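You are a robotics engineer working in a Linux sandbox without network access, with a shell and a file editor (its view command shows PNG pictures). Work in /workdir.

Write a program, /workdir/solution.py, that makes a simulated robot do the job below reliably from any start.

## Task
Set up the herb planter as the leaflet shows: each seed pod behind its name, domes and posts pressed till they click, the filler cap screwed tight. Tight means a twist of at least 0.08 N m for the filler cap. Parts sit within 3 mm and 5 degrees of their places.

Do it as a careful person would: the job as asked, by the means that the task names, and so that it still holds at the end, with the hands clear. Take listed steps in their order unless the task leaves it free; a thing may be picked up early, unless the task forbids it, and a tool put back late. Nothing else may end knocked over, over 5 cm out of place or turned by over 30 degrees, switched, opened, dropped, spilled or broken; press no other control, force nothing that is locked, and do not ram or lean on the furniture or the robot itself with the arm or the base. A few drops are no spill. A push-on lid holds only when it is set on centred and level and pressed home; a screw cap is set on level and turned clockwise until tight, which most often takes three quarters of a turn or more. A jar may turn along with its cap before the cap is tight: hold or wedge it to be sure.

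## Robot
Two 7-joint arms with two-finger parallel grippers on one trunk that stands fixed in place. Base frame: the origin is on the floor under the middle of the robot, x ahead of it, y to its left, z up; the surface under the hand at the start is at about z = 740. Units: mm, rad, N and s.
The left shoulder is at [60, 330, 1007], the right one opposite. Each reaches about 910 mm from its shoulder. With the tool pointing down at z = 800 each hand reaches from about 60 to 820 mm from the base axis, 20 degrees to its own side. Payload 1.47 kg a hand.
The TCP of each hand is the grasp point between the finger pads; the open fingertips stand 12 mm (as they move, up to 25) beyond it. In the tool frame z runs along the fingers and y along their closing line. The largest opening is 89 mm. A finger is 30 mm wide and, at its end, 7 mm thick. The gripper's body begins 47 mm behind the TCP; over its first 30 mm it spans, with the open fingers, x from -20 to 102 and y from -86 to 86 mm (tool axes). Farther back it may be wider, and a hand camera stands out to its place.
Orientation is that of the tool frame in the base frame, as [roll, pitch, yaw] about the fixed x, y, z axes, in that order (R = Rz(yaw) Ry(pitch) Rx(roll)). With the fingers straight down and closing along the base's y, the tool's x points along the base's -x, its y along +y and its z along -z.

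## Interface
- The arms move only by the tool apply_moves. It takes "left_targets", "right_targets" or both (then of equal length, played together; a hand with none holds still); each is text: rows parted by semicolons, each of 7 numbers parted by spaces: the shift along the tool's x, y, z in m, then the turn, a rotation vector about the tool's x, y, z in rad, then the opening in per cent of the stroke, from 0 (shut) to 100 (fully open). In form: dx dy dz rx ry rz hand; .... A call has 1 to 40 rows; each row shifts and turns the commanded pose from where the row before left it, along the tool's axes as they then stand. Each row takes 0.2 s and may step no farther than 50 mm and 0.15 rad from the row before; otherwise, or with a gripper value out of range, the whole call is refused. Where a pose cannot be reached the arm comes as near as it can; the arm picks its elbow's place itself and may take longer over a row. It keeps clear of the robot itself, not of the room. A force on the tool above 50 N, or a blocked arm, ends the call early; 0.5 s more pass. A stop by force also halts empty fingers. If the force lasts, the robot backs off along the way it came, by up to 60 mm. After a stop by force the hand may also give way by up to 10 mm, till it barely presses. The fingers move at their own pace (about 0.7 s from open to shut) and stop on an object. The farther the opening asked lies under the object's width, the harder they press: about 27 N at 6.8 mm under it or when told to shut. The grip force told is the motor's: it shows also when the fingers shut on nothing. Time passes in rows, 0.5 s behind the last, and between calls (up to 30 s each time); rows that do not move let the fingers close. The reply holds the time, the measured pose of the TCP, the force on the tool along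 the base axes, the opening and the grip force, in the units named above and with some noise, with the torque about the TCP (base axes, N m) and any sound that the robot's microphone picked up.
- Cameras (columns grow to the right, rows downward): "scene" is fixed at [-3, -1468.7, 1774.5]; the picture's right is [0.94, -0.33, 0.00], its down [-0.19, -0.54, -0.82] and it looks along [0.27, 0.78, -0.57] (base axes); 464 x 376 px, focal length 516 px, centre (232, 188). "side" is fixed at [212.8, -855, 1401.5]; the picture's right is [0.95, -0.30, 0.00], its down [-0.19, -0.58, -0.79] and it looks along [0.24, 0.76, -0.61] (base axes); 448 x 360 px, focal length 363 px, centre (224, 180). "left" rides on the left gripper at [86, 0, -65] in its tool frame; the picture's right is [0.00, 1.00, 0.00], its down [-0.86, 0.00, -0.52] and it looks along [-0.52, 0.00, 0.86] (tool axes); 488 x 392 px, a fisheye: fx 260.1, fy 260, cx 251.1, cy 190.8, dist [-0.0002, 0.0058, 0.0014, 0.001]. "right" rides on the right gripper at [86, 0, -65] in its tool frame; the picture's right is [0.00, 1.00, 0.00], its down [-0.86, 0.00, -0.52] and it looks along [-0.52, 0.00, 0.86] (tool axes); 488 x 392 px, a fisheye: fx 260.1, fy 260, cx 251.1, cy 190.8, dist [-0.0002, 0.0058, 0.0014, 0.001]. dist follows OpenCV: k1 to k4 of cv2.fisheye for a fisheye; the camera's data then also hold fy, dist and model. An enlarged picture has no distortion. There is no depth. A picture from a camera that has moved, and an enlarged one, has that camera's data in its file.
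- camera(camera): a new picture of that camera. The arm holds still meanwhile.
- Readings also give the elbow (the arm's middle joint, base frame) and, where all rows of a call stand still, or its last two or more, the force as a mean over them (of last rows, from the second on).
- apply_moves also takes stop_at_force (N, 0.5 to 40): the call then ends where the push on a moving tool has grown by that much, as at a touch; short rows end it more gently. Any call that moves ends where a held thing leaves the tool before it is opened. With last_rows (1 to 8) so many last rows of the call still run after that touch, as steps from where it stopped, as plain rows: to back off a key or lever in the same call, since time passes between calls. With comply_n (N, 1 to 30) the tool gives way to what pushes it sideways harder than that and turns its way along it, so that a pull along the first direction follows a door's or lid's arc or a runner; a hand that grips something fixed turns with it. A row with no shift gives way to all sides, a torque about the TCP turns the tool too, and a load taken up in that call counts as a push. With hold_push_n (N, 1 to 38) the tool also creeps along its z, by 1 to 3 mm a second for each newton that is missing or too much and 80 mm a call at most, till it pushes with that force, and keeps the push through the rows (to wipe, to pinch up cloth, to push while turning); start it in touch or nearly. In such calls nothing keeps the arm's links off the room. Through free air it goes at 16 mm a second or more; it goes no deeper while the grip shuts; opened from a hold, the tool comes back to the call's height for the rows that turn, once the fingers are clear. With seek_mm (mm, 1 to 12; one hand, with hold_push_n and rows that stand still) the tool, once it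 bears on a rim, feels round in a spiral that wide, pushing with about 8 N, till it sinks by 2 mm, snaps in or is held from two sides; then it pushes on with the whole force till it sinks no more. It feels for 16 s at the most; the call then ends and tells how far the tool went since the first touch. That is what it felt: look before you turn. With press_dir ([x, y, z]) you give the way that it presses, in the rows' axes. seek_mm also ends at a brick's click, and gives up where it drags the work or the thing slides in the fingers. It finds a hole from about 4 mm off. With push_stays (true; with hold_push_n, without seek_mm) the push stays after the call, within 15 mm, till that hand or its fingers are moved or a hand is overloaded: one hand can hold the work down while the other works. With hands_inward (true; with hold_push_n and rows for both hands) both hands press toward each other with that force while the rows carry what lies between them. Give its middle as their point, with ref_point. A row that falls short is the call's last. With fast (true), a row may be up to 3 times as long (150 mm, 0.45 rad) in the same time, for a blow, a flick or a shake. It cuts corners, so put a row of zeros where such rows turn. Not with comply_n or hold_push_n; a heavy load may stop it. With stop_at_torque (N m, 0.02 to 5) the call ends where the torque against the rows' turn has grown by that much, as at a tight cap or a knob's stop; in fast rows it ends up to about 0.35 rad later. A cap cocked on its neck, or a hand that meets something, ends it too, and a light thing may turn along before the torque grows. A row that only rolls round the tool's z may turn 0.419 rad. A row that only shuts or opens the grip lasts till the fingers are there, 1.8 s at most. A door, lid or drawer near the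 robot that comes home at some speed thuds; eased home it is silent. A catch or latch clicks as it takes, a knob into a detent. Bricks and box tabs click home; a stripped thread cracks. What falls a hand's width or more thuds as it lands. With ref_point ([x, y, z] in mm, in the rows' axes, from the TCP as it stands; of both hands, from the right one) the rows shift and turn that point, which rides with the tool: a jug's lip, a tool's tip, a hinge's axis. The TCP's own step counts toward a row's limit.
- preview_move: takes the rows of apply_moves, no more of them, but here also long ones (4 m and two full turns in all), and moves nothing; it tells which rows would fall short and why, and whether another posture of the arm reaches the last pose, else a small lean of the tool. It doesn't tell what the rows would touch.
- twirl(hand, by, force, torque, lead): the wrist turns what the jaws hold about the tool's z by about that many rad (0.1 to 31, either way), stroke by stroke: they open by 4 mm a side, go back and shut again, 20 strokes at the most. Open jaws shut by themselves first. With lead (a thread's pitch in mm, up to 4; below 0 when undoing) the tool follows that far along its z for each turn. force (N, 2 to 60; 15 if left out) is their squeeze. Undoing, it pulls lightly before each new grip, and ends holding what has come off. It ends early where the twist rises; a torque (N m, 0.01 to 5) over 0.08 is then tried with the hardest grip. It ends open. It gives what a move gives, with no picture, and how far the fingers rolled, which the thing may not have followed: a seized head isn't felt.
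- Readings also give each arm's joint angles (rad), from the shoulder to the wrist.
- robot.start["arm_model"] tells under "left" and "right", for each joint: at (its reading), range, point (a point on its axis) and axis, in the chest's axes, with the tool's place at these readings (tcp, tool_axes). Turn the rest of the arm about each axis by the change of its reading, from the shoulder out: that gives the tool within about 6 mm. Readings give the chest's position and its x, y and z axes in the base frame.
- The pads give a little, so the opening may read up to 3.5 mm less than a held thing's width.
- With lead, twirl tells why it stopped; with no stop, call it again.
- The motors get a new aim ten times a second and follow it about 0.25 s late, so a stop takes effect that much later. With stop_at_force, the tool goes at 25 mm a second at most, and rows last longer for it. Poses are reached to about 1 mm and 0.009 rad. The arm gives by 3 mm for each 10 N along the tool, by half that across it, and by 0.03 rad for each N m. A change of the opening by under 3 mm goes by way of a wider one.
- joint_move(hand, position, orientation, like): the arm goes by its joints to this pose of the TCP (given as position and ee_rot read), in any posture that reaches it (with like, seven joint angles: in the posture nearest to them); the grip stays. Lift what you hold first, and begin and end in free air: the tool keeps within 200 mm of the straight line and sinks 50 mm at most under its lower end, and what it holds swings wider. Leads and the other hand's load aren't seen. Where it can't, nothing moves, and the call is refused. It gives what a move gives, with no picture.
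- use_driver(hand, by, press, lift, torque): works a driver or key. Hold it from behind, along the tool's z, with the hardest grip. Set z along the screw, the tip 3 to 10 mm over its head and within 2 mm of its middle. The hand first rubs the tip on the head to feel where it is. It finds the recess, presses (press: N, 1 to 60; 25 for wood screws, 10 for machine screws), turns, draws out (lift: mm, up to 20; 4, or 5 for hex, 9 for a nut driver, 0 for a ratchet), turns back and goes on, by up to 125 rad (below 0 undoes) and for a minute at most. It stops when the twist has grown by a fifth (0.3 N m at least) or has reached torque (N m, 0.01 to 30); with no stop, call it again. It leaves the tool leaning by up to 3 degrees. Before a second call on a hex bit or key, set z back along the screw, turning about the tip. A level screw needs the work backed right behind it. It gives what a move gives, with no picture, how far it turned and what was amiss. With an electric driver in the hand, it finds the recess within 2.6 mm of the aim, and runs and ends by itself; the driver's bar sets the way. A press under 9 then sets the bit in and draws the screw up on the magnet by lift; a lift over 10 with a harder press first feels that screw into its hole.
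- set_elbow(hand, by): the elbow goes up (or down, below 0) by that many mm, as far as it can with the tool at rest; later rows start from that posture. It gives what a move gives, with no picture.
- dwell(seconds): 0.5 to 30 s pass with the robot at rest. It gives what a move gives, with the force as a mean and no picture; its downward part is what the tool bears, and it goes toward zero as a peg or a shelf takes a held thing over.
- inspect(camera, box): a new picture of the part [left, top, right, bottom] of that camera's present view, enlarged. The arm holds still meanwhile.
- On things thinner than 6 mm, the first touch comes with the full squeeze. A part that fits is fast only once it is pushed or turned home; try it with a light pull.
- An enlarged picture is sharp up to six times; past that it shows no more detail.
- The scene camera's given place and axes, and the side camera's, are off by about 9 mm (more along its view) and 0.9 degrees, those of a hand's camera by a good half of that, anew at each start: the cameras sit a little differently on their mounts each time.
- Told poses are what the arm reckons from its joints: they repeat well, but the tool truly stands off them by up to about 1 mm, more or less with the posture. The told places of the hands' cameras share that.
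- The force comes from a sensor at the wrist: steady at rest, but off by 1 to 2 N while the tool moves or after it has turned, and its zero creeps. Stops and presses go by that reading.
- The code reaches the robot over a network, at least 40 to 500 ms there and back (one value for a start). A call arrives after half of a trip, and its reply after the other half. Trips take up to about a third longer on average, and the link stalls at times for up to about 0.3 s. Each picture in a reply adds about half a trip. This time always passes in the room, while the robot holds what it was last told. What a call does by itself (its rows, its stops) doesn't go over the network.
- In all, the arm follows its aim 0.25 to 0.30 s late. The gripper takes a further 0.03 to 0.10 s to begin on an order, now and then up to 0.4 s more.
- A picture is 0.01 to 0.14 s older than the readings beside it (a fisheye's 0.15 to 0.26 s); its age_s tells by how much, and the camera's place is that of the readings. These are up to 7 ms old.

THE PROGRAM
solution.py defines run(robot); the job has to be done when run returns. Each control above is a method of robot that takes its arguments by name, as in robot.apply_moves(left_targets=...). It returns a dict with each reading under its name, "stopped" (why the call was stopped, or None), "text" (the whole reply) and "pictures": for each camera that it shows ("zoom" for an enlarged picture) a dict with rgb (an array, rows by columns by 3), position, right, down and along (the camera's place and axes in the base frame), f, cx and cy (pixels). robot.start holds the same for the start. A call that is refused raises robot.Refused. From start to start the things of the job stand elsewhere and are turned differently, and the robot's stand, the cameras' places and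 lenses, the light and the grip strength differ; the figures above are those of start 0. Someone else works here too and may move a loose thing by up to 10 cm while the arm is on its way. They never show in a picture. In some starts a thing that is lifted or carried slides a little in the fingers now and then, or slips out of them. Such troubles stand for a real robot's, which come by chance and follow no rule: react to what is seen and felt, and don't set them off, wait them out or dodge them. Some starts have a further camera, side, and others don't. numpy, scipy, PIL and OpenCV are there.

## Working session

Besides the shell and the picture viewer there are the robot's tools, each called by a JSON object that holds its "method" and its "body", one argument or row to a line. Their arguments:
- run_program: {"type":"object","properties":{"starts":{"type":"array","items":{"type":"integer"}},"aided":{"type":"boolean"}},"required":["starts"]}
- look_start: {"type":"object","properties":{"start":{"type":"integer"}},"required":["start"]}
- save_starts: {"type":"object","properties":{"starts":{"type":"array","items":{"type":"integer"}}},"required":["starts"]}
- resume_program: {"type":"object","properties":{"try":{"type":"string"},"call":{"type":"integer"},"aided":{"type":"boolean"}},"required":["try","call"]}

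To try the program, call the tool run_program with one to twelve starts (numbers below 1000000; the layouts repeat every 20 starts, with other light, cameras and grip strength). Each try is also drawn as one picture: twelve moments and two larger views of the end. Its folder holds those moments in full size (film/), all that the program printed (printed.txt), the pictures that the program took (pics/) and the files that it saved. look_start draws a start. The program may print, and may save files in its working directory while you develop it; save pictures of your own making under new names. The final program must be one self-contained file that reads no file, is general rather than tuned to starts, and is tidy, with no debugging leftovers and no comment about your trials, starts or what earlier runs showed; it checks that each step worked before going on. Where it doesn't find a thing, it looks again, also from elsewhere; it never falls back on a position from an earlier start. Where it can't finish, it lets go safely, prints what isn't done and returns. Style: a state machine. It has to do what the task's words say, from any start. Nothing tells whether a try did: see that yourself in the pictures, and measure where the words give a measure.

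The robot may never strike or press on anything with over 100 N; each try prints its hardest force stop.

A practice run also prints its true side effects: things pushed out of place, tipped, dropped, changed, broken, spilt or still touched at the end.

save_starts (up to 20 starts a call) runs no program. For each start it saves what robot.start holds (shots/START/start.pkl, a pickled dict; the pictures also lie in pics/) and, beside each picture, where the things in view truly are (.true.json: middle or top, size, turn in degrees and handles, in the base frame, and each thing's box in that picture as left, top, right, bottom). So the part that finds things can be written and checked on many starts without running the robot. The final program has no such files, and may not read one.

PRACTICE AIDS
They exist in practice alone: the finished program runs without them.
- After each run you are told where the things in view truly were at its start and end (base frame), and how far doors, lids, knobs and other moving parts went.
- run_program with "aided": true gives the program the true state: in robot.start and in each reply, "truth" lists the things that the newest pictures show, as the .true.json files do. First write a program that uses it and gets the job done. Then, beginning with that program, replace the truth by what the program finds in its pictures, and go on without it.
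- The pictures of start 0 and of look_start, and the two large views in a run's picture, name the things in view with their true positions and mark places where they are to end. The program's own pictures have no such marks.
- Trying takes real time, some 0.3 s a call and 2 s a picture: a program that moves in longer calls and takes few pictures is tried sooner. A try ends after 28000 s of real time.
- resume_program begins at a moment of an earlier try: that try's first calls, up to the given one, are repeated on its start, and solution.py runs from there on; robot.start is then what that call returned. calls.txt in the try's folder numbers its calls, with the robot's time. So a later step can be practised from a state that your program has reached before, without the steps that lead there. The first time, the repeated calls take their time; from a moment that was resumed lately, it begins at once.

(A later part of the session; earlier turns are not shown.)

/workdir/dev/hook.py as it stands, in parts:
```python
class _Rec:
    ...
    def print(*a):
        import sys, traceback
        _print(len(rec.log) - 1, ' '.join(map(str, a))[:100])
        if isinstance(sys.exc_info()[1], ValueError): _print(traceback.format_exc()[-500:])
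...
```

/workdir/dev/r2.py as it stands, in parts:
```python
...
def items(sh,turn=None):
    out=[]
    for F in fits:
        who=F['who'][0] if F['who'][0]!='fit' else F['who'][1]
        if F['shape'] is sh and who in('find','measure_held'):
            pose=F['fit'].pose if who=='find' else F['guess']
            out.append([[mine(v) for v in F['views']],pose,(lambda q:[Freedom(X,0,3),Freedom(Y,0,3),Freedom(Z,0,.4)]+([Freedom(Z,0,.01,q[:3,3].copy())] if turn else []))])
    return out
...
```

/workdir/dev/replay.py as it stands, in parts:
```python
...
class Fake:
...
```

{"method": "run_program", "body": {
  "starts": [28,29,30,31,32,33,34,35,36,37,38,39]
}}

```text
start 28: the program ran to its end; ended at 901 s after 400 calls; force stops 0; side effects: none; picture: runs/018_start28/film.png
truly, at the start (base frame, mm): planter tank middle [435.0, -5.0, 775.0], turned -83.0 degrees; planting deck middle [280.0, 29.0, 748.0], turned -92.0 degrees; net pot middle [472.0, 401.0, 767.0], turned 32.0 degrees; basil seed pod middle [575.0, -274.0, 772.0], turned -94.0 degrees; net pot middle [521.0, 272.0, 767.0], turned 35.0 degrees; sage seed pod middle [472.0, -257.0, 772.0], turned -60.0 degrees; net pot middle [415.0, 300.0, 767.0], turned 149.0 degrees; thyme seed pod middle [562.0, -365.0, 772.0], turned 12.0 degrees; net pot middle [328.0, 300.0, 767.0], turned -88.0 degrees; mint seed pod middle [495.0, -324.0, 772.0], turned -101.0 degrees; net pot middle [337.0, 400.0, 767.0], turned 71.0 degrees; chives seed pod middle [507.0, -377.0, 772.0], turned -92.0 degrees; lamp bar middle [565.0, -51.0, 750.0], turned -94.0 degrees; grow dome middle [284.0, -179.0, 755.0], turned 68.0 degrees; grow dome middle [322.0, -306.0, 755.0], turned -69.0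 degrees; grow dome middle [338.0, -435.0, 755.0], turned -84.0 degrees
truly, at the end (base frame, mm): planter tank middle [435.0, -5.0, 775.0], turned -83.0 degrees; planting deck middle [415.0, -8.0, 802.0], turned -83.0 degrees; net pot middle [415.0, -8.0, 795.0], turned -51.0 degrees; basil seed pod middle [402.0, 112.0, 802.0], turned -12.0 degrees; net pot middle [430.0, -127.0, 795.0], turned 29.0 degrees; sage seed pod middle [408.0, 50.0, 802.0], turned -11.0 degrees; net pot middle [408.0, 50.0, 795.0], turned 78.0 degrees; thyme seed pod middle [415.0, -8.0, 802.0], turned 78.0 degrees; net pot middle [423.0, -67.0, 795.0], turned -156.0 degrees; mint seed pod middle [422.0, -67.0, 802.0], turned -109.0 degrees; net pot middle [401.0, 111.0, 795.0], turned 4.0 degrees; chives seed pod middle [431.0, -127.0, 802.0], turned -11.0 degrees; lamp bar middle [414.0, -8.0, 947.0], turned -83.0 degrees; grow dome middle [408.0, 50.0, 828.0], turned 60.0 degrees; grow dome middle [415.0, -8.0, 828.0], turned -3.0 degrees; grow dome middle [423.0, -67.0, 828.0], turned -3.0 degrees
64 lower (deck): it caught on the way down
400 The planter is set up.
real 1441 cpu 81 calls 401

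start 29: the program ran to its end; ended at 724 s after 353 calls; force stops 0; side effects: none; picture: runs/018_start29/film.png
truly, at the start (base frame, mm): planter tank middle [432.0, -58.0, 775.0], turned -88.0 degrees; planting deck middle [281.0, -103.0, 748.0], turned -96.0 degrees; net pot middle [281.0, 224.0, 767.0], turned -63.0 degrees; basil seed pod middle [554.0, -303.0, 772.0], turned 173.0 degrees; net pot middle [299.0, 137.0, 767.0], turned -83.0 degrees; sage seed pod middle [509.0, -298.0, 772.0], turned -99.0 degrees; net pot middle [367.0, 218.0, 767.0], turned -104.0 degrees; thyme seed pod middle [570.0, -416.0, 772.0], turned -52.0 degrees; net pot middle [334.0, 378.0, 767.0], turned -52.0 degrees; mint seed pod middle [569.0, -361.0, 772.0], turned -30.0 degrees; net pot middle [614.0, 230.0, 767.0], turned 21.0 degrees; chives seed pod middle [513.0, -380.0, 772.0], turned -95.0 degrees; lamp bar middle [546.0, -79.0, 750.0], turned -92.0 degrees; grow dome middle [268.0, -306.0, 755.0], turned -81.0 degrees; grow dome middle [301.0, -382.0, 755.0], turned -84.0 degrees; grow dome middle [278.0, -468.0, 755.0], turned -69.0 degrees
truly, at the end (base frame, mm): planter tank middle [432.0, -58.0, 775.0], turned -88.0 degrees; planting deck middle [412.0, -58.0, 802.0], turned -88.0 degrees; net pot middle [411.0, 2.0, 795.0], turned -111.0 degrees; basil seed pod middle [409.0, 61.0, 802.0], turned -114.0 degrees; net pot middle [417.0, -179.0, 795.0], turned -98.0 degrees; sage seed pod middle [411.0, 3.0, 802.0], turned -40.0 degrees; net pot middle [409.0, 62.0, 795.0], turned -86.0 degrees; thyme seed pod middle [413.0, -58.0, 802.0], turned 26.0 degrees; net pot middle [415.0, -119.0, 795.0], turned -143.0 degrees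; mint seed pod middle [415.0, -118.0, 802.0], turned -32.0 degrees; net pot middle [413.0, -57.0, 795.0], turned -39.0 degrees; chives seed pod middle [417.0, -179.0, 802.0], turned -35.0 degrees; lamp bar middle [411.0, -59.0, 947.0], turned -88.0 degrees; grow dome middle [417.0, -179.0, 828.0], turned -80.0 degrees; grow dome middle [411.0, 2.0, 828.0], turned -8.0 degrees; grow dome middle [409.0, 62.0, 828.0], turned 38.0 degrees
353 The planter is set up.
real 1281 cpu 69 calls 354

start 30: the program ran to its end; ended at 679 s after 320 calls; force stops 0; side effects: herbs seed chives is still touched; picture: runs/018_start30/film.png
truly, at the start (base frame, mm): planter tank middle [420.0, -117.0, 775.0], turned -90.0 degrees; planting deck middle [301.0, -96.0, 748.0], turned 85.0 degrees; net pot middle [356.0, 250.0, 767.0], turned -179.0 degrees; basil seed pod middle [576.0, -348.0, 772.0], turned -118.0 degrees; net pot middle [616.0, 93.0, 767.0], turned -20.0 degrees; sage seed pod middle [427.0, -354.0, 772.0], turned -61.0 degrees; net pot middle [452.0, 312.0, 767.0], turned -101.0 degrees; thyme seed pod middle [491.0, -336.0, 772.0], turned -84.0 degrees; net pot middle [371.0, 156.0, 767.0], turned -113.0 degrees; mint seed pod middle [574.0, -417.0, 772.0], turned -58.0 degrees; net pot middle [472.0, 214.0, 767.0], turned 145.0 degrees; chives seed pod middle [475.0, -396.0, 772.0], turned -96.0 degrees; lamp bar middle [531.0, -79.0, 750.0], turned -92.0 degrees; grow dome middle [270.0, -359.0, 755.0], turned -89.0 degrees; grow dome middle [304.0, -436.0, 755.0], turned -93.0 degrees; grow dome middle [275.0, -501.0, 755.0], turned -90.0 degrees
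truly, at the end (base frame, mm): planter tank middle [420.0, -118.0, 775.0], turned -90.0 degrees; planting deck middle [399.0, -118.0, 802.0], turned 90.0 degrees; net pot middle [400.0, -58.0, 795.0], turned 120.0 degrees; basil seed pod middle [400.0, 1.0, 803.0], turned -48.0 degrees; net pot middle [399.0, -178.0, 795.0], turned -76.0 degrees; sage seed pod middle [400.0, -58.0, 802.0], turned 2.0 degrees; net pot middle [399.0, -118.0, 795.0], turned 175.0 degrees; thyme seed pod middle [491.0, -336.0, 772.0], turned -84.0 degrees; net pot middle [400.0, 1.0, 795.0], turned -102.0 degrees; mint seed pod middle [557.0, -387.0, 772.0], turned -49.0 degrees; net pot middle [398.0, -238.0, 795.0], turned 157.0 degrees; chives seed pod middle [330.0, -580.0, 1034.0], turned 33.0 degrees; lamp bar middle [531.0, -79.0, 750.0], turned -92.0 degrees; grow dome middle [270.0, -359.0, 755.0], turned -89.0 degrees; grow dome middle [304.0, -436.0, 755.0], turned -93.0 degrees; grow dome middle [275.0, -501.0, 755.0], turned -90.0 degrees
64 lower (deck): it caught on the way down
85 lower (deck): it caught on the way down
227 carry (mint pod): stopped in row 9 (right hand): the held thing left the tool; the commanded pose is
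268 carry (chives pod): joint_move was refused: it found no way there; nothing moved
279 carry (chives pod): joint_move was refused: it found no way there; nothing moved
289 carry (chives pod): joint_move was refused: it found no way there; nothing moved
294 set_aside (chives pod): joint_move was refused: it found no way there; nothing moved
299 set_aside (chives pod): joint_move was refused: it found no way there; nothing moved
304 set_aside (chives pod): joint_move was refused: it found no way there; nothing moved
309 set_aside (chives pod): joint_move was refused: it found no way there; nothing moved
314 set_aside (chives pod): joint_move was refused: it found no way there; nothing moved
320 Not done: thyme pod, mint pod, chives pod, dome, dome, dome, dome, dome, post, post, lamp bar
real 1105 cpu 73 calls 321

start 31: the program ran to its end; ended at 839 s after 380 calls; force stops 0; side effects: none; picture: runs/018_start31/film.png
truly, at the start (base frame, mm): planter tank middle [441.0, -97.0, 775.0], turned -92.0 degrees; planting deck middle [304.0, -136.0, 748.0], turned -101.0 degrees; net pot middle [291.0, 102.0, 767.0], turned 67.0 degrees; basil seed pod middle [569.0, -389.0, 772.0], turned 160.0 degrees; net pot middle [688.0, 247.0, 767.0], turned -144.0 degrees; sage seed pod middle [463.0, -339.0, 772.0], turned 116.0 degrees; net pot middle [443.0, 265.0, 767.0], turned -140.0 degrees; thyme seed pod middle [599.0, -449.0, 772.0], turned -99.0 degrees; net pot middle [451.0, 174.0, 767.0], turned 137.0 degrees; mint seed pod middle [486.0, -425.0, 772.0], turned -92.0 degrees; net pot middle [544.0, 329.0, 767.0], turned 95.0 degrees; chives seed pod middle [524.0, -472.0, 772.0], turned -106.0 degrees; lamp bar middle [577.0,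 -143.0, 750.0], turned 86.0 degrees; grow dome middle [302.0, -359.0, 755.0], turned 68.0 degrees; grow dome middle [308.0, -443.0, 755.0], turned -70.0 degrees; grow dome middle [333.0, -525.0, 755.0], turned -78.0 degrees
truly, at the end (base frame, mm): planter tank middle [442.0, -97.0, 775.0], turned -92.0 degrees; planting deck middle [421.0, -95.0, 802.0], turned -92.0 degrees; net pot middle [425.0, 26.0, 795.0], turned 77.0 degrees; basil seed pod middle [426.0, 26.0, 802.0], turned -125.0 degrees; net pot middle [421.0, -156.0, 795.0], turned 153.0 degrees; sage seed pod middle [425.0, -34.0, 802.0], turned 177.0 degrees; net pot middle [422.0, -95.0, 795.0], turned 161.0 degrees; thyme seed pod middle [423.0, -94.0, 802.0], turned -22.0 degrees; net pot middle [419.0, -214.0, 795.0], turned 136.0 degrees; mint seed pod middle [420.0, -156.0, 802.0], turned -20.0 degrees; net pot middle [424.0, -35.0, 795.0], turned 21.0 degrees; chives seed pod middle [419.0, -214.0, 802.0], turned -32.0 degrees; lamp bar middle [421.0, -96.0, 947.0], turned 89.0 degrees; grow dome middle [422.0, -95.0, 828.0], turned 126.0 degrees; grow dome middle [424.0, -35.0, 828.0], turned 19.0 degrees; grow dome middle [425.0, 26.0, 828.0], turned 25.0 degrees
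54 pick (deck): the hand met something
380 The planter is set up.
real 1334 cpu 70 calls 381

start 32: the program ran to its end; ended at 752 s after 355 calls; force stops 0; side effects: none; picture: runs/018_start32/film.png
truly, at the start (base frame, mm): planter tank middle [515.0, -33.0, 775.0], turned -92.0 degrees; planting deck middle [378.0, -45.0, 748.0], turned -87.0 degrees; net pot middle [645.0, 329.0, 767.0], turned -142.0 degrees; basil seed pod middle [699.0, -342.0, 772.0], turned -103.0 degrees; net pot middle [384.0, 365.0, 767.0], turned -81.0 degrees; sage seed pod middle [600.0, -259.0, 772.0], turned -126.0 degrees; net pot middle [375.0, 164.0, 767.0], turned -2.0 degrees; thyme seed pod middle [680.0, -413.0, 772.0], turned 157.0 degrees; net pot middle [540.0, 247.0, 767.0], turned -156.0 degrees; mint seed pod middle [515.0, -381.0, 772.0], turned -68.0 degrees; net pot middle [542.0, 353.0, 767.0], turned -112.0 degrees; chives seed pod middle [589.0, -390.0, 772.0], turned -98.0 degrees; lamp bar middle [671.0, -111.0, 750.0], turned -91.0 degrees; grow dome middle [414.0, -304.0, 755.0], turned 168.0 degrees; grow dome middle [376.0, -392.0, 755.0], turned -111.0 degrees; grow dome middle [368.0, -477.0, 755.0], turned -95.0 degrees
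truly, at the end (base frame, mm): planter tank middle [515.0, -34.0, 775.0], turned -92.0 degrees; planting deck middle [495.0, -33.0, 802.0], turned -92.0 degrees; net pot middle [497.0, 28.0, 795.0], turned 151.0 degrees; basil seed pod middle [499.0, 87.0, 802.0], turned -29.0 degrees; net pot middle [491.0, -152.0, 795.0], turned -35.0 degrees; sage seed pod middle [498.0, 28.0, 802.0], turned -88.0 degrees; net pot middle [500.0, 87.0, 795.0], turned 9.0 degrees; thyme seed pod middle [496.0, -31.0, 802.0], turned -133.0 degrees; net pot middle [494.0, -92.0, 795.0], turned 137.0 degrees; mint seed pod middle [494.0, -92.0, 802.0], turned -11.0 degrees; net pot middle [495.0, -32.0, 795.0], turned -169.0 degrees; chives seed pod middle [492.0, -151.0, 802.0], turned -58.0 degrees; lamp bar middle [495.0, -33.0, 947.0], turned -92.0 degrees; grow dome middle [497.0, 28.0, 828.0], turned -134.0 degrees; grow dome middle [500.0, 87.0, 828.0], turned -24.0 degrees; grow dome middle [495.0, -32.0, 828.0], turned -7.0 degrees
355 The planter is set up.
real 1215 cpu 58 calls 356

start 33: the program ran to its end; ended at 828 s after 350 calls; force stops 0; side effects: none; picture: runs/018_start33/film.png
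truly, at the start (base frame, mm): planter tank middle [402.0, -116.0, 775.0], turned -90.0 degrees; planting deck middle [277.0, -142.0, 748.0], turned -88.0 degrees; net pot middle [281.0, 91.0, 767.0], turned 105.0 degrees; basil seed pod middle [630.0, -370.0, 772.0], turned -76.0 degrees; net pot middle [303.0, 296.0, 767.0], turned -20.0 degrees; sage seed pod middle [549.0, -335.0, 772.0], turned -93.0 degrees; net pot middle [651.0, 209.0, 767.0], turned 159.0 degrees; thyme seed pod middle [560.0, -442.0, 772.0], turned -75.0 degrees; net pot middle [441.0, 273.0, 767.0], turned 165.0 degrees; mint seed pod middle [450.0, -372.0, 772.0], turned -89.0 degrees; net pot middle [385.0, 137.0, 767.0], turned 95.0 degrees; chives seed pod middle [449.0, -480.0, 772.0], turned -56.0 degrees; lamp bar middle [534.0, -106.0, 750.0], turned -86.0 degrees; grow dome middle [269.0, -337.0, 755.0], turned -93.0 degrees; grow dome middle [290.0, -440.0, 755.0], turned -111.0 degrees; grow dome middle [278.0, -554.0, 755.0], turned -85.0 degrees
truly, at the end (base frame, mm): planter tank middle [402.0, -115.0, 775.0], turned -90.0 degrees; planting deck middle [381.0, -116.0, 802.0], turned -90.0 degrees; net pot middle [382.0, 5.0, 795.0], turned 118.0 degrees; basil seed pod middle [382.0, 5.0, 802.0], turned -3.0 degrees; net pot middle [382.0, -235.0, 795.0], turned -51.0 degrees; sage seed pod middle [382.0, -55.0, 802.0], turned -34.0 degrees; net pot middle [382.0, -115.0, 795.0], turned 100.0 degrees; thyme seed pod middle [383.0, -115.0, 802.0], turned 2.0 degrees; net pot middle [382.0, -176.0, 795.0], turned 105.0 degrees; mint seed pod middle [382.0, -175.0, 802.0], turned -28.0 degrees; net pot middle [382.0, -55.0, 795.0], turned 50.0 degrees; chives seed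 pod middle [382.0, -236.0, 802.0], turned 36.0 degrees; lamp bar middle [381.0, -116.0, 947.0], turned -90.0 degrees; grow dome middle [382.0, -235.0, 828.0], turned -33.0 degrees; grow dome middle [382.0, -55.0, 828.0], turned -6.0 degrees; grow dome middle [382.0, 5.0, 828.0], turned 34.0 degrees
350 The planter is set up.
real 1298 cpu 69 calls 351

start 34: the program ran to its end; ended at 703 s after 349 calls; force stops 0; side effects: none; picture: runs/018_start34/film.png
truly, at the start (base frame, mm): planter tank middle [586.0, 14.0, 775.0], turned -90.0 degrees; planting deck middle [468.0, 13.0, 748.0], turned -96.0 degrees; net pot middle [444.0, 293.0, 767.0], turned 134.0 degrees; basil seed pod middle [581.0, -328.0, 772.0], turned -108.0 degrees; net pot middle [450.0, 426.0, 767.0], turned -100.0 degrees; sage seed pod middle [689.0, -271.0, 772.0], turned -109.0 degrees; net pot middle [636.0, 267.0, 767.0], turned -80.0 degrees; thyme seed pod middle [759.0, -353.0, 772.0], turned -94.0 degrees; net pot middle [548.0, 357.0, 767.0], turned 121.0 degrees; mint seed pod middle [705.0, -333.0, 772.0], turned -81.0 degrees; net pot middle [772.0, 360.0, 767.0], turned 130.0 degrees; chives seed pod middle [670.0, -401.0, 772.0], turned -125.0 degrees; lamp bar middle [713.0, -1.0, 750.0], turned -95.0 degrees; grow dome middle [490.0, -190.0, 755.0], turned -88.0 degrees; grow dome middle [443.0, -255.0, 755.0], turned 88.0 degrees; grow dome middle [436.0, -466.0, 755.0], turned 13.0 degrees
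truly, at the end (base frame, mm): planter tank middle [587.0, 13.0, 775.0], turned -90.0 degrees; planting deck middle [567.0, 14.0, 802.0], turned -90.0 degrees; net pot middle [567.0, 14.0, 795.0], turned 76.0 degrees; basil seed pod middle [567.0, 134.0, 802.0], turned -46.0 degrees; net pot middle [567.0, 133.0, 795.0], turned -173.0 degrees; sage seed pod middle [567.0, 75.0, 802.0], turned -48.0 degrees; net pot middle [568.0, -46.0, 795.0], turned -138.0 degrees; thyme seed pod middle [567.0, 15.0, 802.0], turned -35.0 degrees; net pot middle [567.0, 75.0, 795.0], turned 61.0 degrees; mint seed pod middle [568.0, -46.0, 802.0], turned -20.0 degrees; net pot middle [568.0, -105.0, 795.0], turned 86.0 degrees; chives seed pod middle [568.0, -106.0, 802.0], turned -78.0 degrees; lamp bar middle [566.0, 14.0, 947.0], turned -90.0 degrees; grow dome middle [567.0, 133.0, 828.0], turned -147.0 degrees; grow dome middle [567.0, 75.0, 828.0], turned 149.0 degrees; grow dome middle [568.0, -46.0, 828.0], turned 88.0 degrees
349 The planter is set up.
real 1157 cpu 57 calls 350

start 35: the program ran to its end; ended at 961 s after 385 calls; force stops 0; side effects: none; picture: runs/018_start35/film.png
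truly, at the start (base frame, mm): planter tank middle [425.0, -2.0, 775.0], turned -86.0 degrees; planting deck middle [280.0, -87.0, 748.0], turned -89.0 degrees; net pot middle [281.0, 382.0, 767.0], turned -48.0 degrees; basil seed pod middle [489.0, -229.0, 772.0], turned -33.0 degrees; net pot middle [427.0, 357.0, 767.0], turned 20.0 degrees; sage seed pod middle [454.0, -298.0, 772.0], turned 7.0 degrees; net pot middle [636.0, 227.0, 767.0], turned 55.0 degrees; thyme seed pod middle [632.0, -383.0, 772.0], turned -52.0 degrees; net pot middle [353.0, 258.0, 767.0], turned -98.0 degrees; mint seed pod middle [543.0, -345.0, 772.0], turned -104.0 degrees; net pot middle [714.0, 214.0, 767.0], turned -109.0 degrees; chives seed pod middle [536.0, -427.0, 772.0], turned -6.0 degrees; lamp bar middle [554.0, -79.0, 750.0], turned -90.0 degrees; grow dome middle [284.0, -317.0, 755.0], turned 180.0 degrees; grow dome middle [307.0, -387.0, 755.0], turned -115.0 degrees; grow dome middle [332.0, -493.0, 755.0], turned -128.0 degrees
truly, at the end (base frame, mm): planter tank middle [426.0, -3.0, 775.0], turned -86.0 degrees; planting deck middle [405.0, -5.0, 802.0], turned -86.0 degrees; net pot middle [397.0, 116.0, 795.0], turned -41.0 degrees; basil seed pod middle [397.0, 115.0, 802.0], turned 46.0 degrees; net pot middle [402.0, 56.0, 795.0], turned -50.0 degrees; sage seed pod middle [402.0, 55.0, 802.0], turned 90.0 degrees; net pot middle [406.0, -4.0, 795.0], turned 3.0 degrees; thyme seed pod middle [406.0, -4.0, 802.0], turned 9.0 degrees; net pot middle [411.0, -64.0, 795.0], turned -154.0 degrees; mint seed pod middle [411.0, -63.0, 802.0], turned -38.0 degrees; net pot middle [416.0, -124.0, 795.0], turned -46.0 degrees; chives seed pod middle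 [416.0, -123.0, 802.0], turned 60.0 degrees; lamp bar middle [405.0, -4.0, 947.0], turned -86.0 degrees; grow dome middle [416.0, -124.0, 828.0], turned 154.0 degrees; grow dome middle [406.0, -4.0, 828.0], turned -20.0 degrees; grow dome middle [397.0, 116.0, 828.0], turned -18.0 degrees
75 pick (net pot): the hand met something
385 The planter is set up.
real 1478 cpu 86 calls 386

start 36: the program ran to its end; ended at 831 s after 399 calls; force stops 0; side effects: none; picture: runs/018_start36/film.png
truly, at the start (base frame, mm): planter tank middle [466.0, -10.0, 775.0], turned -90.0 degrees; planting deck middle [331.0, -23.0, 748.0], turned -91.0 degrees; net pot middle [279.0, 210.0, 767.0], turned -157.0 degrees; basil seed pod middle [612.0, -212.0, 772.0], turned -65.0 degrees; net pot middle [426.0, 331.0, 767.0], turned -129.0 degrees; sage seed pod middle [553.0, -232.0, 772.0], turned 156.0 degrees; net pot middle [442.0, 416.0, 767.0], turned -56.0 degrees; thyme seed pod middle [691.0, -321.0, 772.0], turned -73.0 degrees; net pot middle [404.0, 244.0, 767.0], turned 84.0 degrees; mint seed pod middle [569.0, -282.0, 772.0], turned 165.0 degrees; net pot middle [599.0, 430.0, 767.0], turned 142.0 degrees; chives seed pod middle [524.0, -340.0, 772.0], turned -89.0 degrees; lamp bar middle [592.0, 11.0, 750.0], turned -94.0 degrees; grow dome middle [363.0, -257.0, 755.0], turned -84.0 degrees; grow dome middle [311.0, -333.0, 755.0], turned -94.0 degrees; grow dome middle [379.0, -462.0, 755.0], turned -114.0 degrees
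truly, at the end (base frame, mm): planter tank middle [467.0, -10.0, 775.0], turned -90.0 degrees; planting deck middle [446.0, -11.0, 802.0], turned -90.0 degrees; net pot middle [447.0, 50.0, 795.0], turned -143.0 degrees; basil seed pod middle [447.0, 111.0, 802.0], turned -4.0 degrees; net pot middle [447.0, -10.0, 795.0], turned 170.0 degrees; sage seed pod middle [448.0, 49.0, 802.0], turned -85.0 degrees; net pot middle [447.0, -69.0, 795.0], turned -147.0 degrees; thyme seed pod middle [448.0, -10.0, 802.0], turned -18.0 degrees; net pot middle [447.0, 110.0, 795.0], turned 82.0 degrees; mint seed pod middle [447.0, -70.0, 802.0], turned -131.0 degrees; net pot middle [448.0, -130.0, 795.0], turned 172.0 degrees; chives seed pod middle [448.0, -130.0, 802.0], turned -44.0 degrees; lamp bar middle [446.0, -9.0, 947.0], turned -90.0 degrees; grow dome middle [447.0, -10.0, 828.0], turned -39.0 degrees; grow dome middle [447.0, 50.0, 828.0], turned -19.0 degrees; grow dome middle [447.0, -69.0, 828.0], turned -23.0 degrees
42 screw (filler cap): it caught on the neck
83 find (net pot): it is not where it was
399 The planter is set up.
real 1391 cpu 84 calls 400

start 37: the program ran to its end; ended at 881 s after 412 calls; force stops 0; side effects: none; picture: runs/018_start37/film.png
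truly, at the start (base frame, mm): planter tank middle [593.0, -6.0, 775.0], turned -86.0 degrees; planting deck middle [423.0, -48.0, 748.0], turned -93.0 degrees; net pot middle [508.0, 286.0, 767.0], turned 149.0 degrees; basil seed pod middle [740.0, -291.0, 772.0], turned -102.0 degrees; net pot middle [623.0, 250.0, 767.0], turned -175.0 degrees; sage seed pod middle [603.0, -243.0, 772.0], turned -75.0 degrees; net pot middle [611.0, 411.0, 767.0], turned 55.0 degrees; thyme seed pod middle [758.0, -352.0, 772.0], turned -84.0 degrees; net pot middle [690.0, 415.0, 767.0], turned -23.0 degrees; mint seed pod middle [645.0, -322.0, 772.0], turned 51.0 degrees; net pot middle [473.0, 419.0, 767.0], turned 157.0 degrees; chives seed pod middle [669.0, -404.0, 772.0], turned -72.0 degrees; lamp bar middle [712.0, -59.0, 750.0], turned -89.0 degrees; grow dome middle [480.0, -252.0, 755.0], turned -88.0 degrees; grow dome middle [453.0, -343.0, 755.0], turned -92.0 degrees; grow dome middle [553.0, -478.0, 755.0], turned 59.0 degrees
truly, at the end (base frame, mm): planter tank middle [593.0, -6.0, 775.0], turned -86.0 degrees; planting deck middle [573.0, -7.0, 802.0], turned -86.0 degrees; net pot middle [564.0, 113.0, 795.0], turned 126.0 degrees; basil seed pod middle [564.0, 112.0, 802.0], turned -36.0 degrees; net pot middle [583.0, -126.0, 795.0], turned 132.0 degrees; sage seed pod middle [569.0, 53.0, 802.0], turned -38.0 degrees; net pot middle [573.0, -7.0, 795.0], turned -20.0 degrees; thyme seed pod middle [573.0, -7.0, 802.0], turned -15.0 degrees; net pot middle [578.0, -66.0, 795.0], turned -107.0 degrees; mint seed pod middle [578.0, -67.0, 802.0], turned 118.0 degrees; net pot middle [569.0, 53.0, 795.0], turned 97.0 degrees; chives seed pod middle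 [583.0, -126.0, 802.0], turned -23.0 degrees; lamp bar middle [573.0, -7.0, 947.0], turned -86.0 degrees; grow dome middle [578.0, -66.0, 828.0], turned -39.0 degrees; grow dome middle [573.0, -7.0, 828.0], turned -28.0 degrees; grow dome middle [569.0, 53.0, 828.0], turned 140.0 degrees
66 lower (deck): it caught on the way down
98 pick (net pot): the fingers shut to 0 mm
412 The planter is set up.
real 1392 cpu 85 calls 413

start 38: the program ran to its end; ended at 820 s after 351 calls; force stops 0; side effects: none; picture: runs/018_start38/film.png
truly, at the start (base frame, mm): planter tank middle [558.0, -44.0, 775.0], turned -86.0 degrees; planting deck middle [440.0, -60.0, 748.0], turned -90.0 degrees; net pot middle [502.0, 293.0, 767.0], turned 20.0 degrees; basil seed pod middle [737.0, -331.0, 772.0], turned -124.0 degrees; net pot middle [473.0, 391.0, 767.0], turned 93.0 degrees; sage seed pod middle [636.0, -266.0, 772.0], turned -71.0 degrees; net pot middle [634.0, 354.0, 767.0], turned -4.0 degrees; thyme seed pod middle [694.0, -391.0, 772.0], turned -95.0 degrees; net pot middle [541.0, 214.0, 767.0], turned 55.0 degrees; mint seed pod middle [665.0, -329.0, 772.0], turned -93.0 degrees; net pot middle [717.0, 338.0, 767.0], turned -83.0 degrees; chives seed pod middle [645.0, -444.0, 772.0], turned -58.0 degrees; lamp bar middle [687.0, -40.0, 750.0], turned -89.0 degrees; grow dome middle [467.0, -274.0, 755.0], turned -85.0 degrees; grow dome middle [447.0, -371.0, 755.0], turned -111.0 degrees; grow dome middle [451.0, -492.0, 755.0], turned -128.0 degrees
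truly, at the end (base frame, mm): planter tank middle [558.0, -44.0, 775.0], turned -86.0 degrees; planting deck middle [538.0, -45.0, 802.0], turned -86.0 degrees; net pot middle [535.0, 15.0, 795.0], turned -35.0 degrees; basil seed pod middle [530.0, 74.0, 802.0], turned -60.0 degrees; net pot middle [539.0, -45.0, 795.0], turned 17.0 degrees; sage seed pod middle [535.0, 15.0, 802.0], turned 25.0 degrees; net pot middle [530.0, 75.0, 795.0], turned -56.0 degrees; thyme seed pod middle [538.0, -45.0, 802.0], turned -34.0 degrees; net pot middle [542.0, -104.0, 795.0], turned 27.0 degrees; mint seed pod middle [543.0, -104.0, 802.0], turned -31.0 degrees; net pot middle [547.0, -165.0, 795.0], turned -121.0 degrees; chives seed pod middle [547.0, -165.0, 802.0], turned 6.0 degrees; lamp bar middle [538.0, -45.0, 947.0], turned -86.0 degrees; grow dome middle [539.0, -45.0, 828.0], turned -36.0 degrees; grow dome middle [535.0, 15.0, 828.0], turned -47.0 degrees; grow dome middle [542.0, -104.0, 828.0], turned -155.0 degrees
351 The planter is set up.
real 1276 cpu 60 calls 352

start 39: the program ran to its end; ended at 803 s after 385 calls; force stops 0; side effects: none; picture: runs/018_start39/film.png
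truly, at the start (base frame, mm): planter tank middle [481.0, 34.0, 775.0], turned -95.0 degrees; planting deck middle [320.0, 6.0, 748.0], turned -90.0 degrees; net pot middle [361.0, 398.0, 767.0], turned -94.0 degrees; basil seed pod middle [597.0, -230.0, 772.0], turned -107.0 degrees; net pot middle [592.0, 442.0, 767.0], turned 160.0 degrees; sage seed pod middle [483.0, -213.0, 772.0], turned -100.0 degrees; net pot middle [343.0, 278.0, 767.0], turned 52.0 degrees; thyme seed pod middle [738.0, -273.0, 772.0], turned 148.0 degrees; net pot middle [680.0, 305.0, 767.0], turned -101.0 degrees; mint seed pod middle [537.0, -211.0, 772.0], turned -107.0 degrees; net pot middle [454.0, 350.0, 767.0], turned -67.0 degrees; chives seed pod middle [638.0, -280.0, 772.0], turned -81.0 degrees; lamp bar middle [625.0, 21.0, 750.0], turned -97.0 degrees; grow dome middle [334.0, -208.0, 755.0], turned 173.0 degrees; grow dome middle [319.0, -282.0, 755.0], turned -74.0 degrees; grow dome middle [402.0, -432.0, 755.0], turned -24.0 degrees
truly, at the end (base frame, mm): planter tank middle [481.0, 34.0, 775.0], turned -95.0 degrees; planting deck middle [461.0, 36.0, 802.0], turned -95.0 degrees; net pot middle [473.0, 156.0, 795.0], turned -173.0 degrees; basil seed pod middle [473.0, 155.0, 802.0], turned -54.0 degrees; net pot middle [451.0, -84.0, 795.0], turned 80.0 degrees; sage seed pod middle [467.0, 97.0, 802.0], turned -46.0 degrees; net pot middle [456.0, -23.0, 795.0], turned 6.0 degrees; thyme seed pod middle [462.0, 36.0, 802.0], turned -144.0 degrees; net pot middle [467.0, 97.0, 795.0], turned -170.0 degrees; mint seed pod middle [456.0, -23.0, 802.0], turned -54.0 degrees; net pot middle [462.0, 36.0, 795.0], turned -137.0 degrees; chives seed pod middle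 [451.0, -85.0, 802.0], turned -10.0 degrees; lamp bar middle [460.0, 36.0, 947.0], turned -95.0 degrees; grow dome middle [467.0, 97.0, 828.0], turned -147.0 degrees; grow dome middle [456.0, -23.0, 828.0], turned -19.0 degrees; grow dome middle [473.0, 156.0, 828.0], turned 59.0 degrees
240 pick (dome): stopped in row 4 (right hand): the held thing left the tool; the commanded pose is now 
385 The planter is set up.
real 1314 cpu 89 calls 386
```

```bash
cd /workdir/dev; cat calls.py f.py sh.py; python calls.py 018_start30 255 272
```

```text
from replay import *
R=Fake(sys.argv[1]); k0,k1=int(sys.argv[2]),int(sys.argv[3])
for k,(n,a,r) in enumerate(R.log):
    if not k0<=k<=k1: continue
    if isinstance(r,str): print(k,n,'REFUSED',r); continue
    if n in('camera','inspect'): print(k,n,a); continue
    h=a.get('hand') or ('left' if 'left_targets' in a else 'right'); rows=a.get(h+'_targets','')
    extra=[l for l in r['text'].split('\n') if not l.startswith(('left','right','chest','time','stopped'))]
    print(k,n[:6],h[0],'t%.0f'%r['time'],rows.count(';')+1,{q:w for q,w in a.items() if 'targets' not in q and q!='hand'} or '',r[h+'_position'],r[h+'_ee_rot'],'w',r[h+'_gripper_width'],'g',r[h+'_grasp_force'],'F',r[h+'_ft_force'],'Tz',r[h+'_wrist_torque'][2],(r['stopped'] or '')[:75],extra or '')
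# f.py RUN k0 k1 [names] [show]
from replay import *
m,fits=cached(sys.argv[1]); k0,k1=int(sys.argv[2]),int(sys.argv[3]); names=sys.argv[4].split(',') if len(sys.argv)>4 and sys.argv[4]!='-' else None
listfits(m,fits,k0,k1,names)
if len(sys.argv)>5:
    ims=[cv2.resize(showfit(m,F,2,False,v),None,fx=.45,fy=.45,interpolation=cv2.INTER_AREA) for F in fits if k0<=F['k']<=k1 and (not names or who(F) in names) for v in range(min(len(F['views']),int(sys.argv[5])))]
    save(ims,4)
# sh.py RUN k,k,k ... raw pictures
from replay import *
ims=[]
for a in range(1,len(sys.argv),2):
    R=Fake(sys.argv[a])
    for k in map(int,sys.argv[a+1].split(',')):
        while R.log[k][0] not in('camera','inspect'): k+=1
        im=R.log[k][2]['pictures'][R.log[k][1]['camera'] if R.log[k][0]=='camera' else 'zoom']['rgb']; im=cv2.resize(im,(int(330*im.shape[1]/im.shape[0]),330),interpolation=cv2.INTER_AREA)[:,:410].copy()
        im=np.uint8(255*(im/255.)**.8); cv2.putText(im,'%s %d'%(sys.argv[a][-2:],k),(3,14),0,.5,(255,255,0),1,cv2.LINE_AA); ims.append(im)
save(ims,4)
255 inspect {'camera': 'right', 'box': [173, 114, 324, 265]}
256 apply_ r t553 13  [618.0, -418.8, 945.8] [3.14, 0.12, -0.429] w 88.8 g 0.1 F [0.1, -0.1, 0.1] Tz 0.0  
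257 inspect {'camera': 'right', 'box': [173, 115, 325, 266]}
258 apply_ r t556 12  [536.9, -452.9, 945.3] [-3.14, 0.12, -1.824] w 88.8 g 0.0 F [-0.6, -0.2, 0.0] Tz 0.0  
259 inspect {'camera': 'right', 'box': [177, 116, 328, 268]}
260 apply_ r t571 7  [474.9, -395.8, 882.8] [3.138, -0.002, -1.307] w 41.2 g 0.2 F [-0.1, -0.2, 0.0] Tz 0.0  
261 inspect {'camera': 'right', 'box': [182, 98, 323, 239]}
262 apply_ r t574 8 {'stop_at_force': 5} [475.6, -395.0, 832.6] [-3.142, -0.002, -1.307] w 41.2 g 0.1 F [-0.1, -0.3, 0.1] Tz 0.01  
263 apply_ r t575 2  [476.5, -395.1, 832.6] [-3.142, -0.002, -1.307] w 41.2 g 0.1 F [0.0, 0.0, -0.2] Tz 0.01  
264 apply_ r t577 6 {'stop_at_force': 5} [476.3, -395.6, 815.2] [-3.142, -0.002, -1.307] w 41.2 g 0.1 F [0.0, 0.0, 0.2] Tz 0.0  
265 apply_ r t578 2  [476.2, -395.5, 815.3] [-3.142, -0.002, -1.307] w 26.8 g 27.8 F [-0.1, 0.1, 0.5] Tz 0.0  
266 apply_ r t579 4  [476.0, -395.4, 883.2] [-3.14, -0.004, -1.307] w 26.8 g 27.5 F [0.0, -0.1, -0.3] Tz 0.0  
267 apply_ r t584 18  [330.2, -580.3, 1079.7] [3.138, -0.002, 0.941] w 26.8 g 28.6 F [0.1, 0.1, -0.2] Tz -0.01  
268 joint_move REFUSED it found no way there; nothing moved
269 dwell r t586 1 {'seconds': 1.0} [330.3, -580.2, 1079.7] [3.138, -0.002, 0.941] w 26.8 g 27.8 F [0.1, 0.0, -0.2] Tz 0.0  
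270 dwell r t587 1 {'seconds': 1.0} [330.3, -580.2, 1079.7] [3.138, -0.002, 0.941] w 26.8 g 27.9 F [0.2, 0.1, -0.1] Tz -0.01  
271 apply_ r t590 5 {'stop_at_force': 15} [329.7, -579.8, 1124.6] [3.138, 0.0, 0.939] w 26.8 g 28.5 F [-0.2, -0.2, -0.1] Tz 0.0  
272 apply_ l t594 17  [469.0, 102.5, 991.1] [-3.136, 0.19, 1.007] w 88.8 g 0.0 F [0.7, -0.2, 0.3] Tz -0.01  
```

View /workdir/runs/018_start30/film.png

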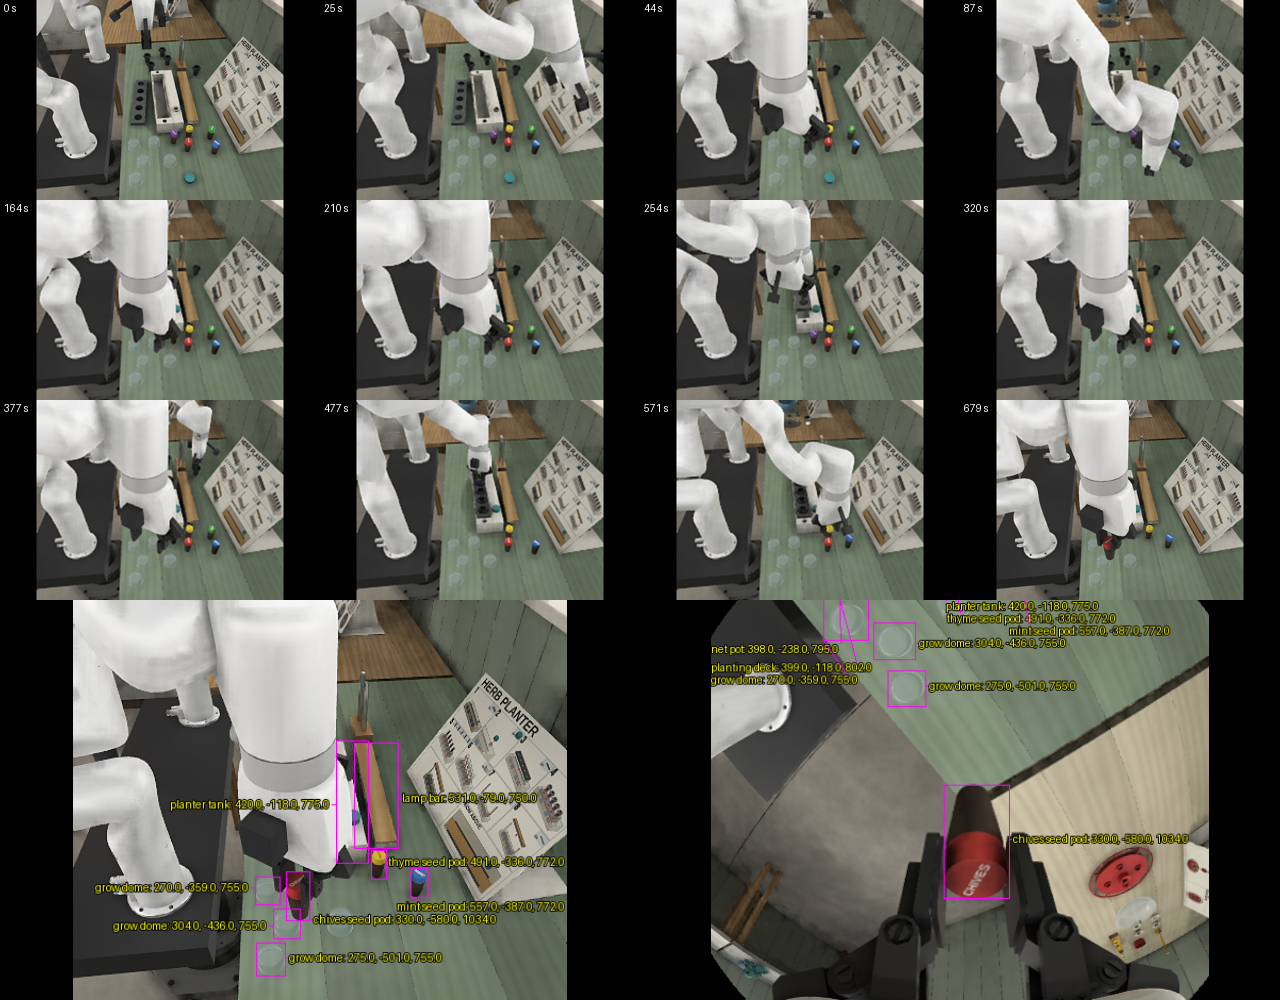

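```bash
cd /workdir/dev; cat > jj.py <<'E'
from replay import *
R=Fake(sys.argv[1]); k0,k1=int(sys.argv[2]),int(sys.argv[3]); h=sys.argv[4]
for k,(n,a,r) in enumerate(R.log):
    if not k0<=k<=k1 or n in('camera','inspect','start'): continue
    if isinstance(r,str): print(k,n,'REFUSED'); continue
    if a.get('hand')==h or h+'_targets' in a: print(k,n[:5],np.round(r[h+'_position']),np.round(r[h+'_ee_rot'],2),np.round(r[h+'_joint angles'],2),np.round(r[h+'_elbow']))
E
python jj.py 018_start30 222 268 right; python - <<'E'
from replay import *
R=Fake('018_start30')
for j in R.start['arm_model']['right'].items(): print(j[0], j[1] if j[0] in('range','at') else '')
import collections
for d in sorted(glob.glob('/workdir/runs/018*')):
    R=Fake(os.path.basename(d)); out=[]; prev=R.start
    for k,(n,a,r) in enumerate(R.log):
        if n=='joint_move' and not isinstance(r,str):
            h=a['hand']; out.append('%d%s:%.1f,%.1f%s'%(k,h[0],prev[h+'_joint angles'][0],prev[h+'_joint angles'][2],'L' if prev[h+'_gripper_width']<60 and prev[h+'_grasp_force']>10 else ''))
        if isinstance(r,dict) and 'right_position' in r: prev=r
    print(d[-2:],' '.join(out))
E
```

```text
222 apply [ 575. -417.  832.] [-3.14 -0.   -0.26] [-0.02  0.35 -0.16  2.01  0.08  0.79  0.04] [ 209. -341. 1265.]
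223 apply [ 575. -417.  832.] [-3.14 -0.   -0.26] [-0.02  0.35 -0.16  2.01  0.08  0.79  0.04] [ 209. -341. 1265.]
224 apply [ 574. -417.  814.] [ 3.14 -0.   -0.26] [-0.02  0.38 -0.16  2.02  0.08  0.75  0.04] [ 217. -341. 1260.]
225 apply [ 575. -417.  815.] [ 3.14 -0.   -0.26] [-0.02  0.38 -0.16  2.02  0.08  0.75  0.04] [ 217. -341. 1259.]
226 apply [ 575. -417.  882.] [ 3.14  0.   -0.26] [-0.01  0.27 -0.17  1.96  0.05  0.92  0.06] [ 188. -340. 1276.]
227 apply [ 483. -293.  932.] [3.14 0.   0.42] [ 0.12 -0.1  -0.03  2.26 -0.01  0.98 -0.33] [  81. -329. 1304.]
230 apply [ 484. -294.  932.] [3.14 0.   0.41] [ 0.12 -0.1  -0.03  2.26 -0.01  0.99 -0.32] [  82. -329. 1304.]
231 apply [ 485. -294. 1000.] [3.14 0.   0.41] [ 0.12 -0.16 -0.03  2.12 -0.01  1.18 -0.32] [  64. -331. 1305.]
232 apply [ 340. -185. 1058.] [ 3.14 -0.37  1.77] [ 0.5  -0.62 -0.22  2.37  0.24  1.34 -1.5 ] [ -49. -402. 1275.]
234 apply [ 509. -200. 1060.] [-3.14 -0.38 -0.17] [-0.12 -0.32  0.42  2.19 -0.05  0.91  0.49] [  16. -304. 1300.]
236 apply [ 625. -446. 1059.] [-3.14 -0.45 -0.17] [-0.28  0.    0.08  1.94  0.02  0.75 -0.05] [ 112. -341. 1300.]
238 apply [ 420. -462. 1059.] [-3.14 -0.46  1.41] [-0.26 -0.22 -0.3   2.03  0.35  1.51 -2.02] [  42. -342. 1304.]
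240 apply [ 330. -580. 1081.] [-3.14  0.    0.94] [-0.49 -0.38 -0.21  2.08 -0.08  1.44 -1.61] [   1. -311. 1298.]
241 joint [ 330. -580. 1080.] [3.14 0.   0.94] [ 0.1  -0.5  -0.65  2.08 -0.3   1.48 -1.4 ] [ -41. -372. 1284.]
252 apply [ 500. -347.  947.] [3.14 0.11 2.57] [ 0.64 -0.18 -0.63  2.28 -0.21  0.92 -2.44] [  71. -361. 1303.]
254 apply [ 592. -328.  946.] [3.14 0.12 1.08] [ 0.63  0.33 -0.67  1.75  0.1   1.18 -1.14] [ 187. -277. 1271.]
256 apply [ 618. -419.  946.] [ 3.14  0.12 -0.43] [ 0.46  0.58 -0.86  1.48  0.45  1.4  -0.01] [ 248. -280. 1232.]
258 apply [ 537. -453.  945.] [-3.14  0.12 -1.82] [ 0.92  0.36 -1.35  1.97  0.52  1.17  1.18] [ 170. -270. 1277.]
260 apply [ 475. -396.  883.] [ 3.14 -0.   -1.31] [ 1.55  0.29 -1.74  2.34  0.37  0.89  0.87] [ 113. -256. 1290.]
262 apply [ 476. -395.  833.] [-3.14 -0.   -1.31] [ 1.2   0.27 -1.35  2.39  0.39  0.73  0.86] [ 140. -266. 1287.]
263 apply [ 476. -395.  833.] [-3.14 -0.   -1.31] [ 1.19  0.27 -1.34  2.39  0.4   0.73  0.86] [ 141. -266. 1286.]
264 apply [ 476. -396.  815.] [-3.14 -0.   -1.31] [ 1.09  0.31 -1.23  2.4   0.47  0.7   0.81] [ 154. -258. 1280.]
265 apply [ 476. -396.  815.] [-3.14 -0.   -1.31] [ 1.09  0.31 -1.23  2.4   0.47  0.7   0.81] [ 154. -258. 1280.]
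266 apply [ 476. -395.  883.] [-3.14 -0.   -1.31] [ 1.58  0.25 -1.77  2.34  0.32  0.87  0.91] [ 111. -268. 1294.]
267 apply [ 330. -580. 1080.] [ 3.14 -0.    0.94] [ 1.84  0.42 -2.7   2.09  0.18  1.44 -1.86] [  61. -250. 1294.]
268 joint_move REFUSED
at [1.10776, -0.60109, -0.43686, 2.1122, -0.24225, 1.5879, -2.39913]
range [[-3.05433, 3.05433], [-2.02458, 2.05949], [-3.05433, 3.05433], [-0.05236, 3.15905], [-3.05433, 3.05433], [-1.65806, 3.10669], [-3.05433, 3.05433]]
point 
axis 
slides 
tcp 
tool_axes 
28 17r:-0.4,-0.3 88l:-0.3,-0.4 399r:0.5,-0.9
29 17r:-0.6,-0.1 89r:-2.2,2.3
30 17r:-0.4,-0.3 97r:0.8,-0.9 128r:-0.3,-0.3 241r:-0.5,-0.2 251l:-0.3,-0.4 277l:0.6,-0.9
31 5r:0.6,-0.9 19r:-0.4,-0.2 114r:-0.7,-0.1
32 3r:0.5,-0.9 49r:0.6,-0.9 87r:-0.4,-0.3 149l:0.6,-0.9 353r:0.5,-0.9 355l:0.5,-0.9
33 17r:-0.6,-0.1 69l:-0.3,-0.3 313r:-0.5,-0.2
34 17r:0.7,-0.9
35 2l:0.5,-0.9 18r:-0.6,-0.2 32l:-0.3,-0.4 83r:-2.1,2.3
36 2l:0.6,-0.9 91r:-2.1,2.3 147r:-0.4,-0.3 194l:0.8,-0.9 399l:0.6,-0.9
37 2l:0.6,-0.9 18r:0.5,-0.9 32l:0.6,-0.9 77r:0.8,-0.9 92r:0.5,-0.9 112l:0.6,-0.9 122r:0.6,-0.9 207l:0.5,-0.9 412l:0.5,-0.9
38 30l:0.8,-0.9 281r:1.8,-2.7 351l:0.6,-0.9
39 17r:-0.5,-0.2 317r:0.5,-0.9
```

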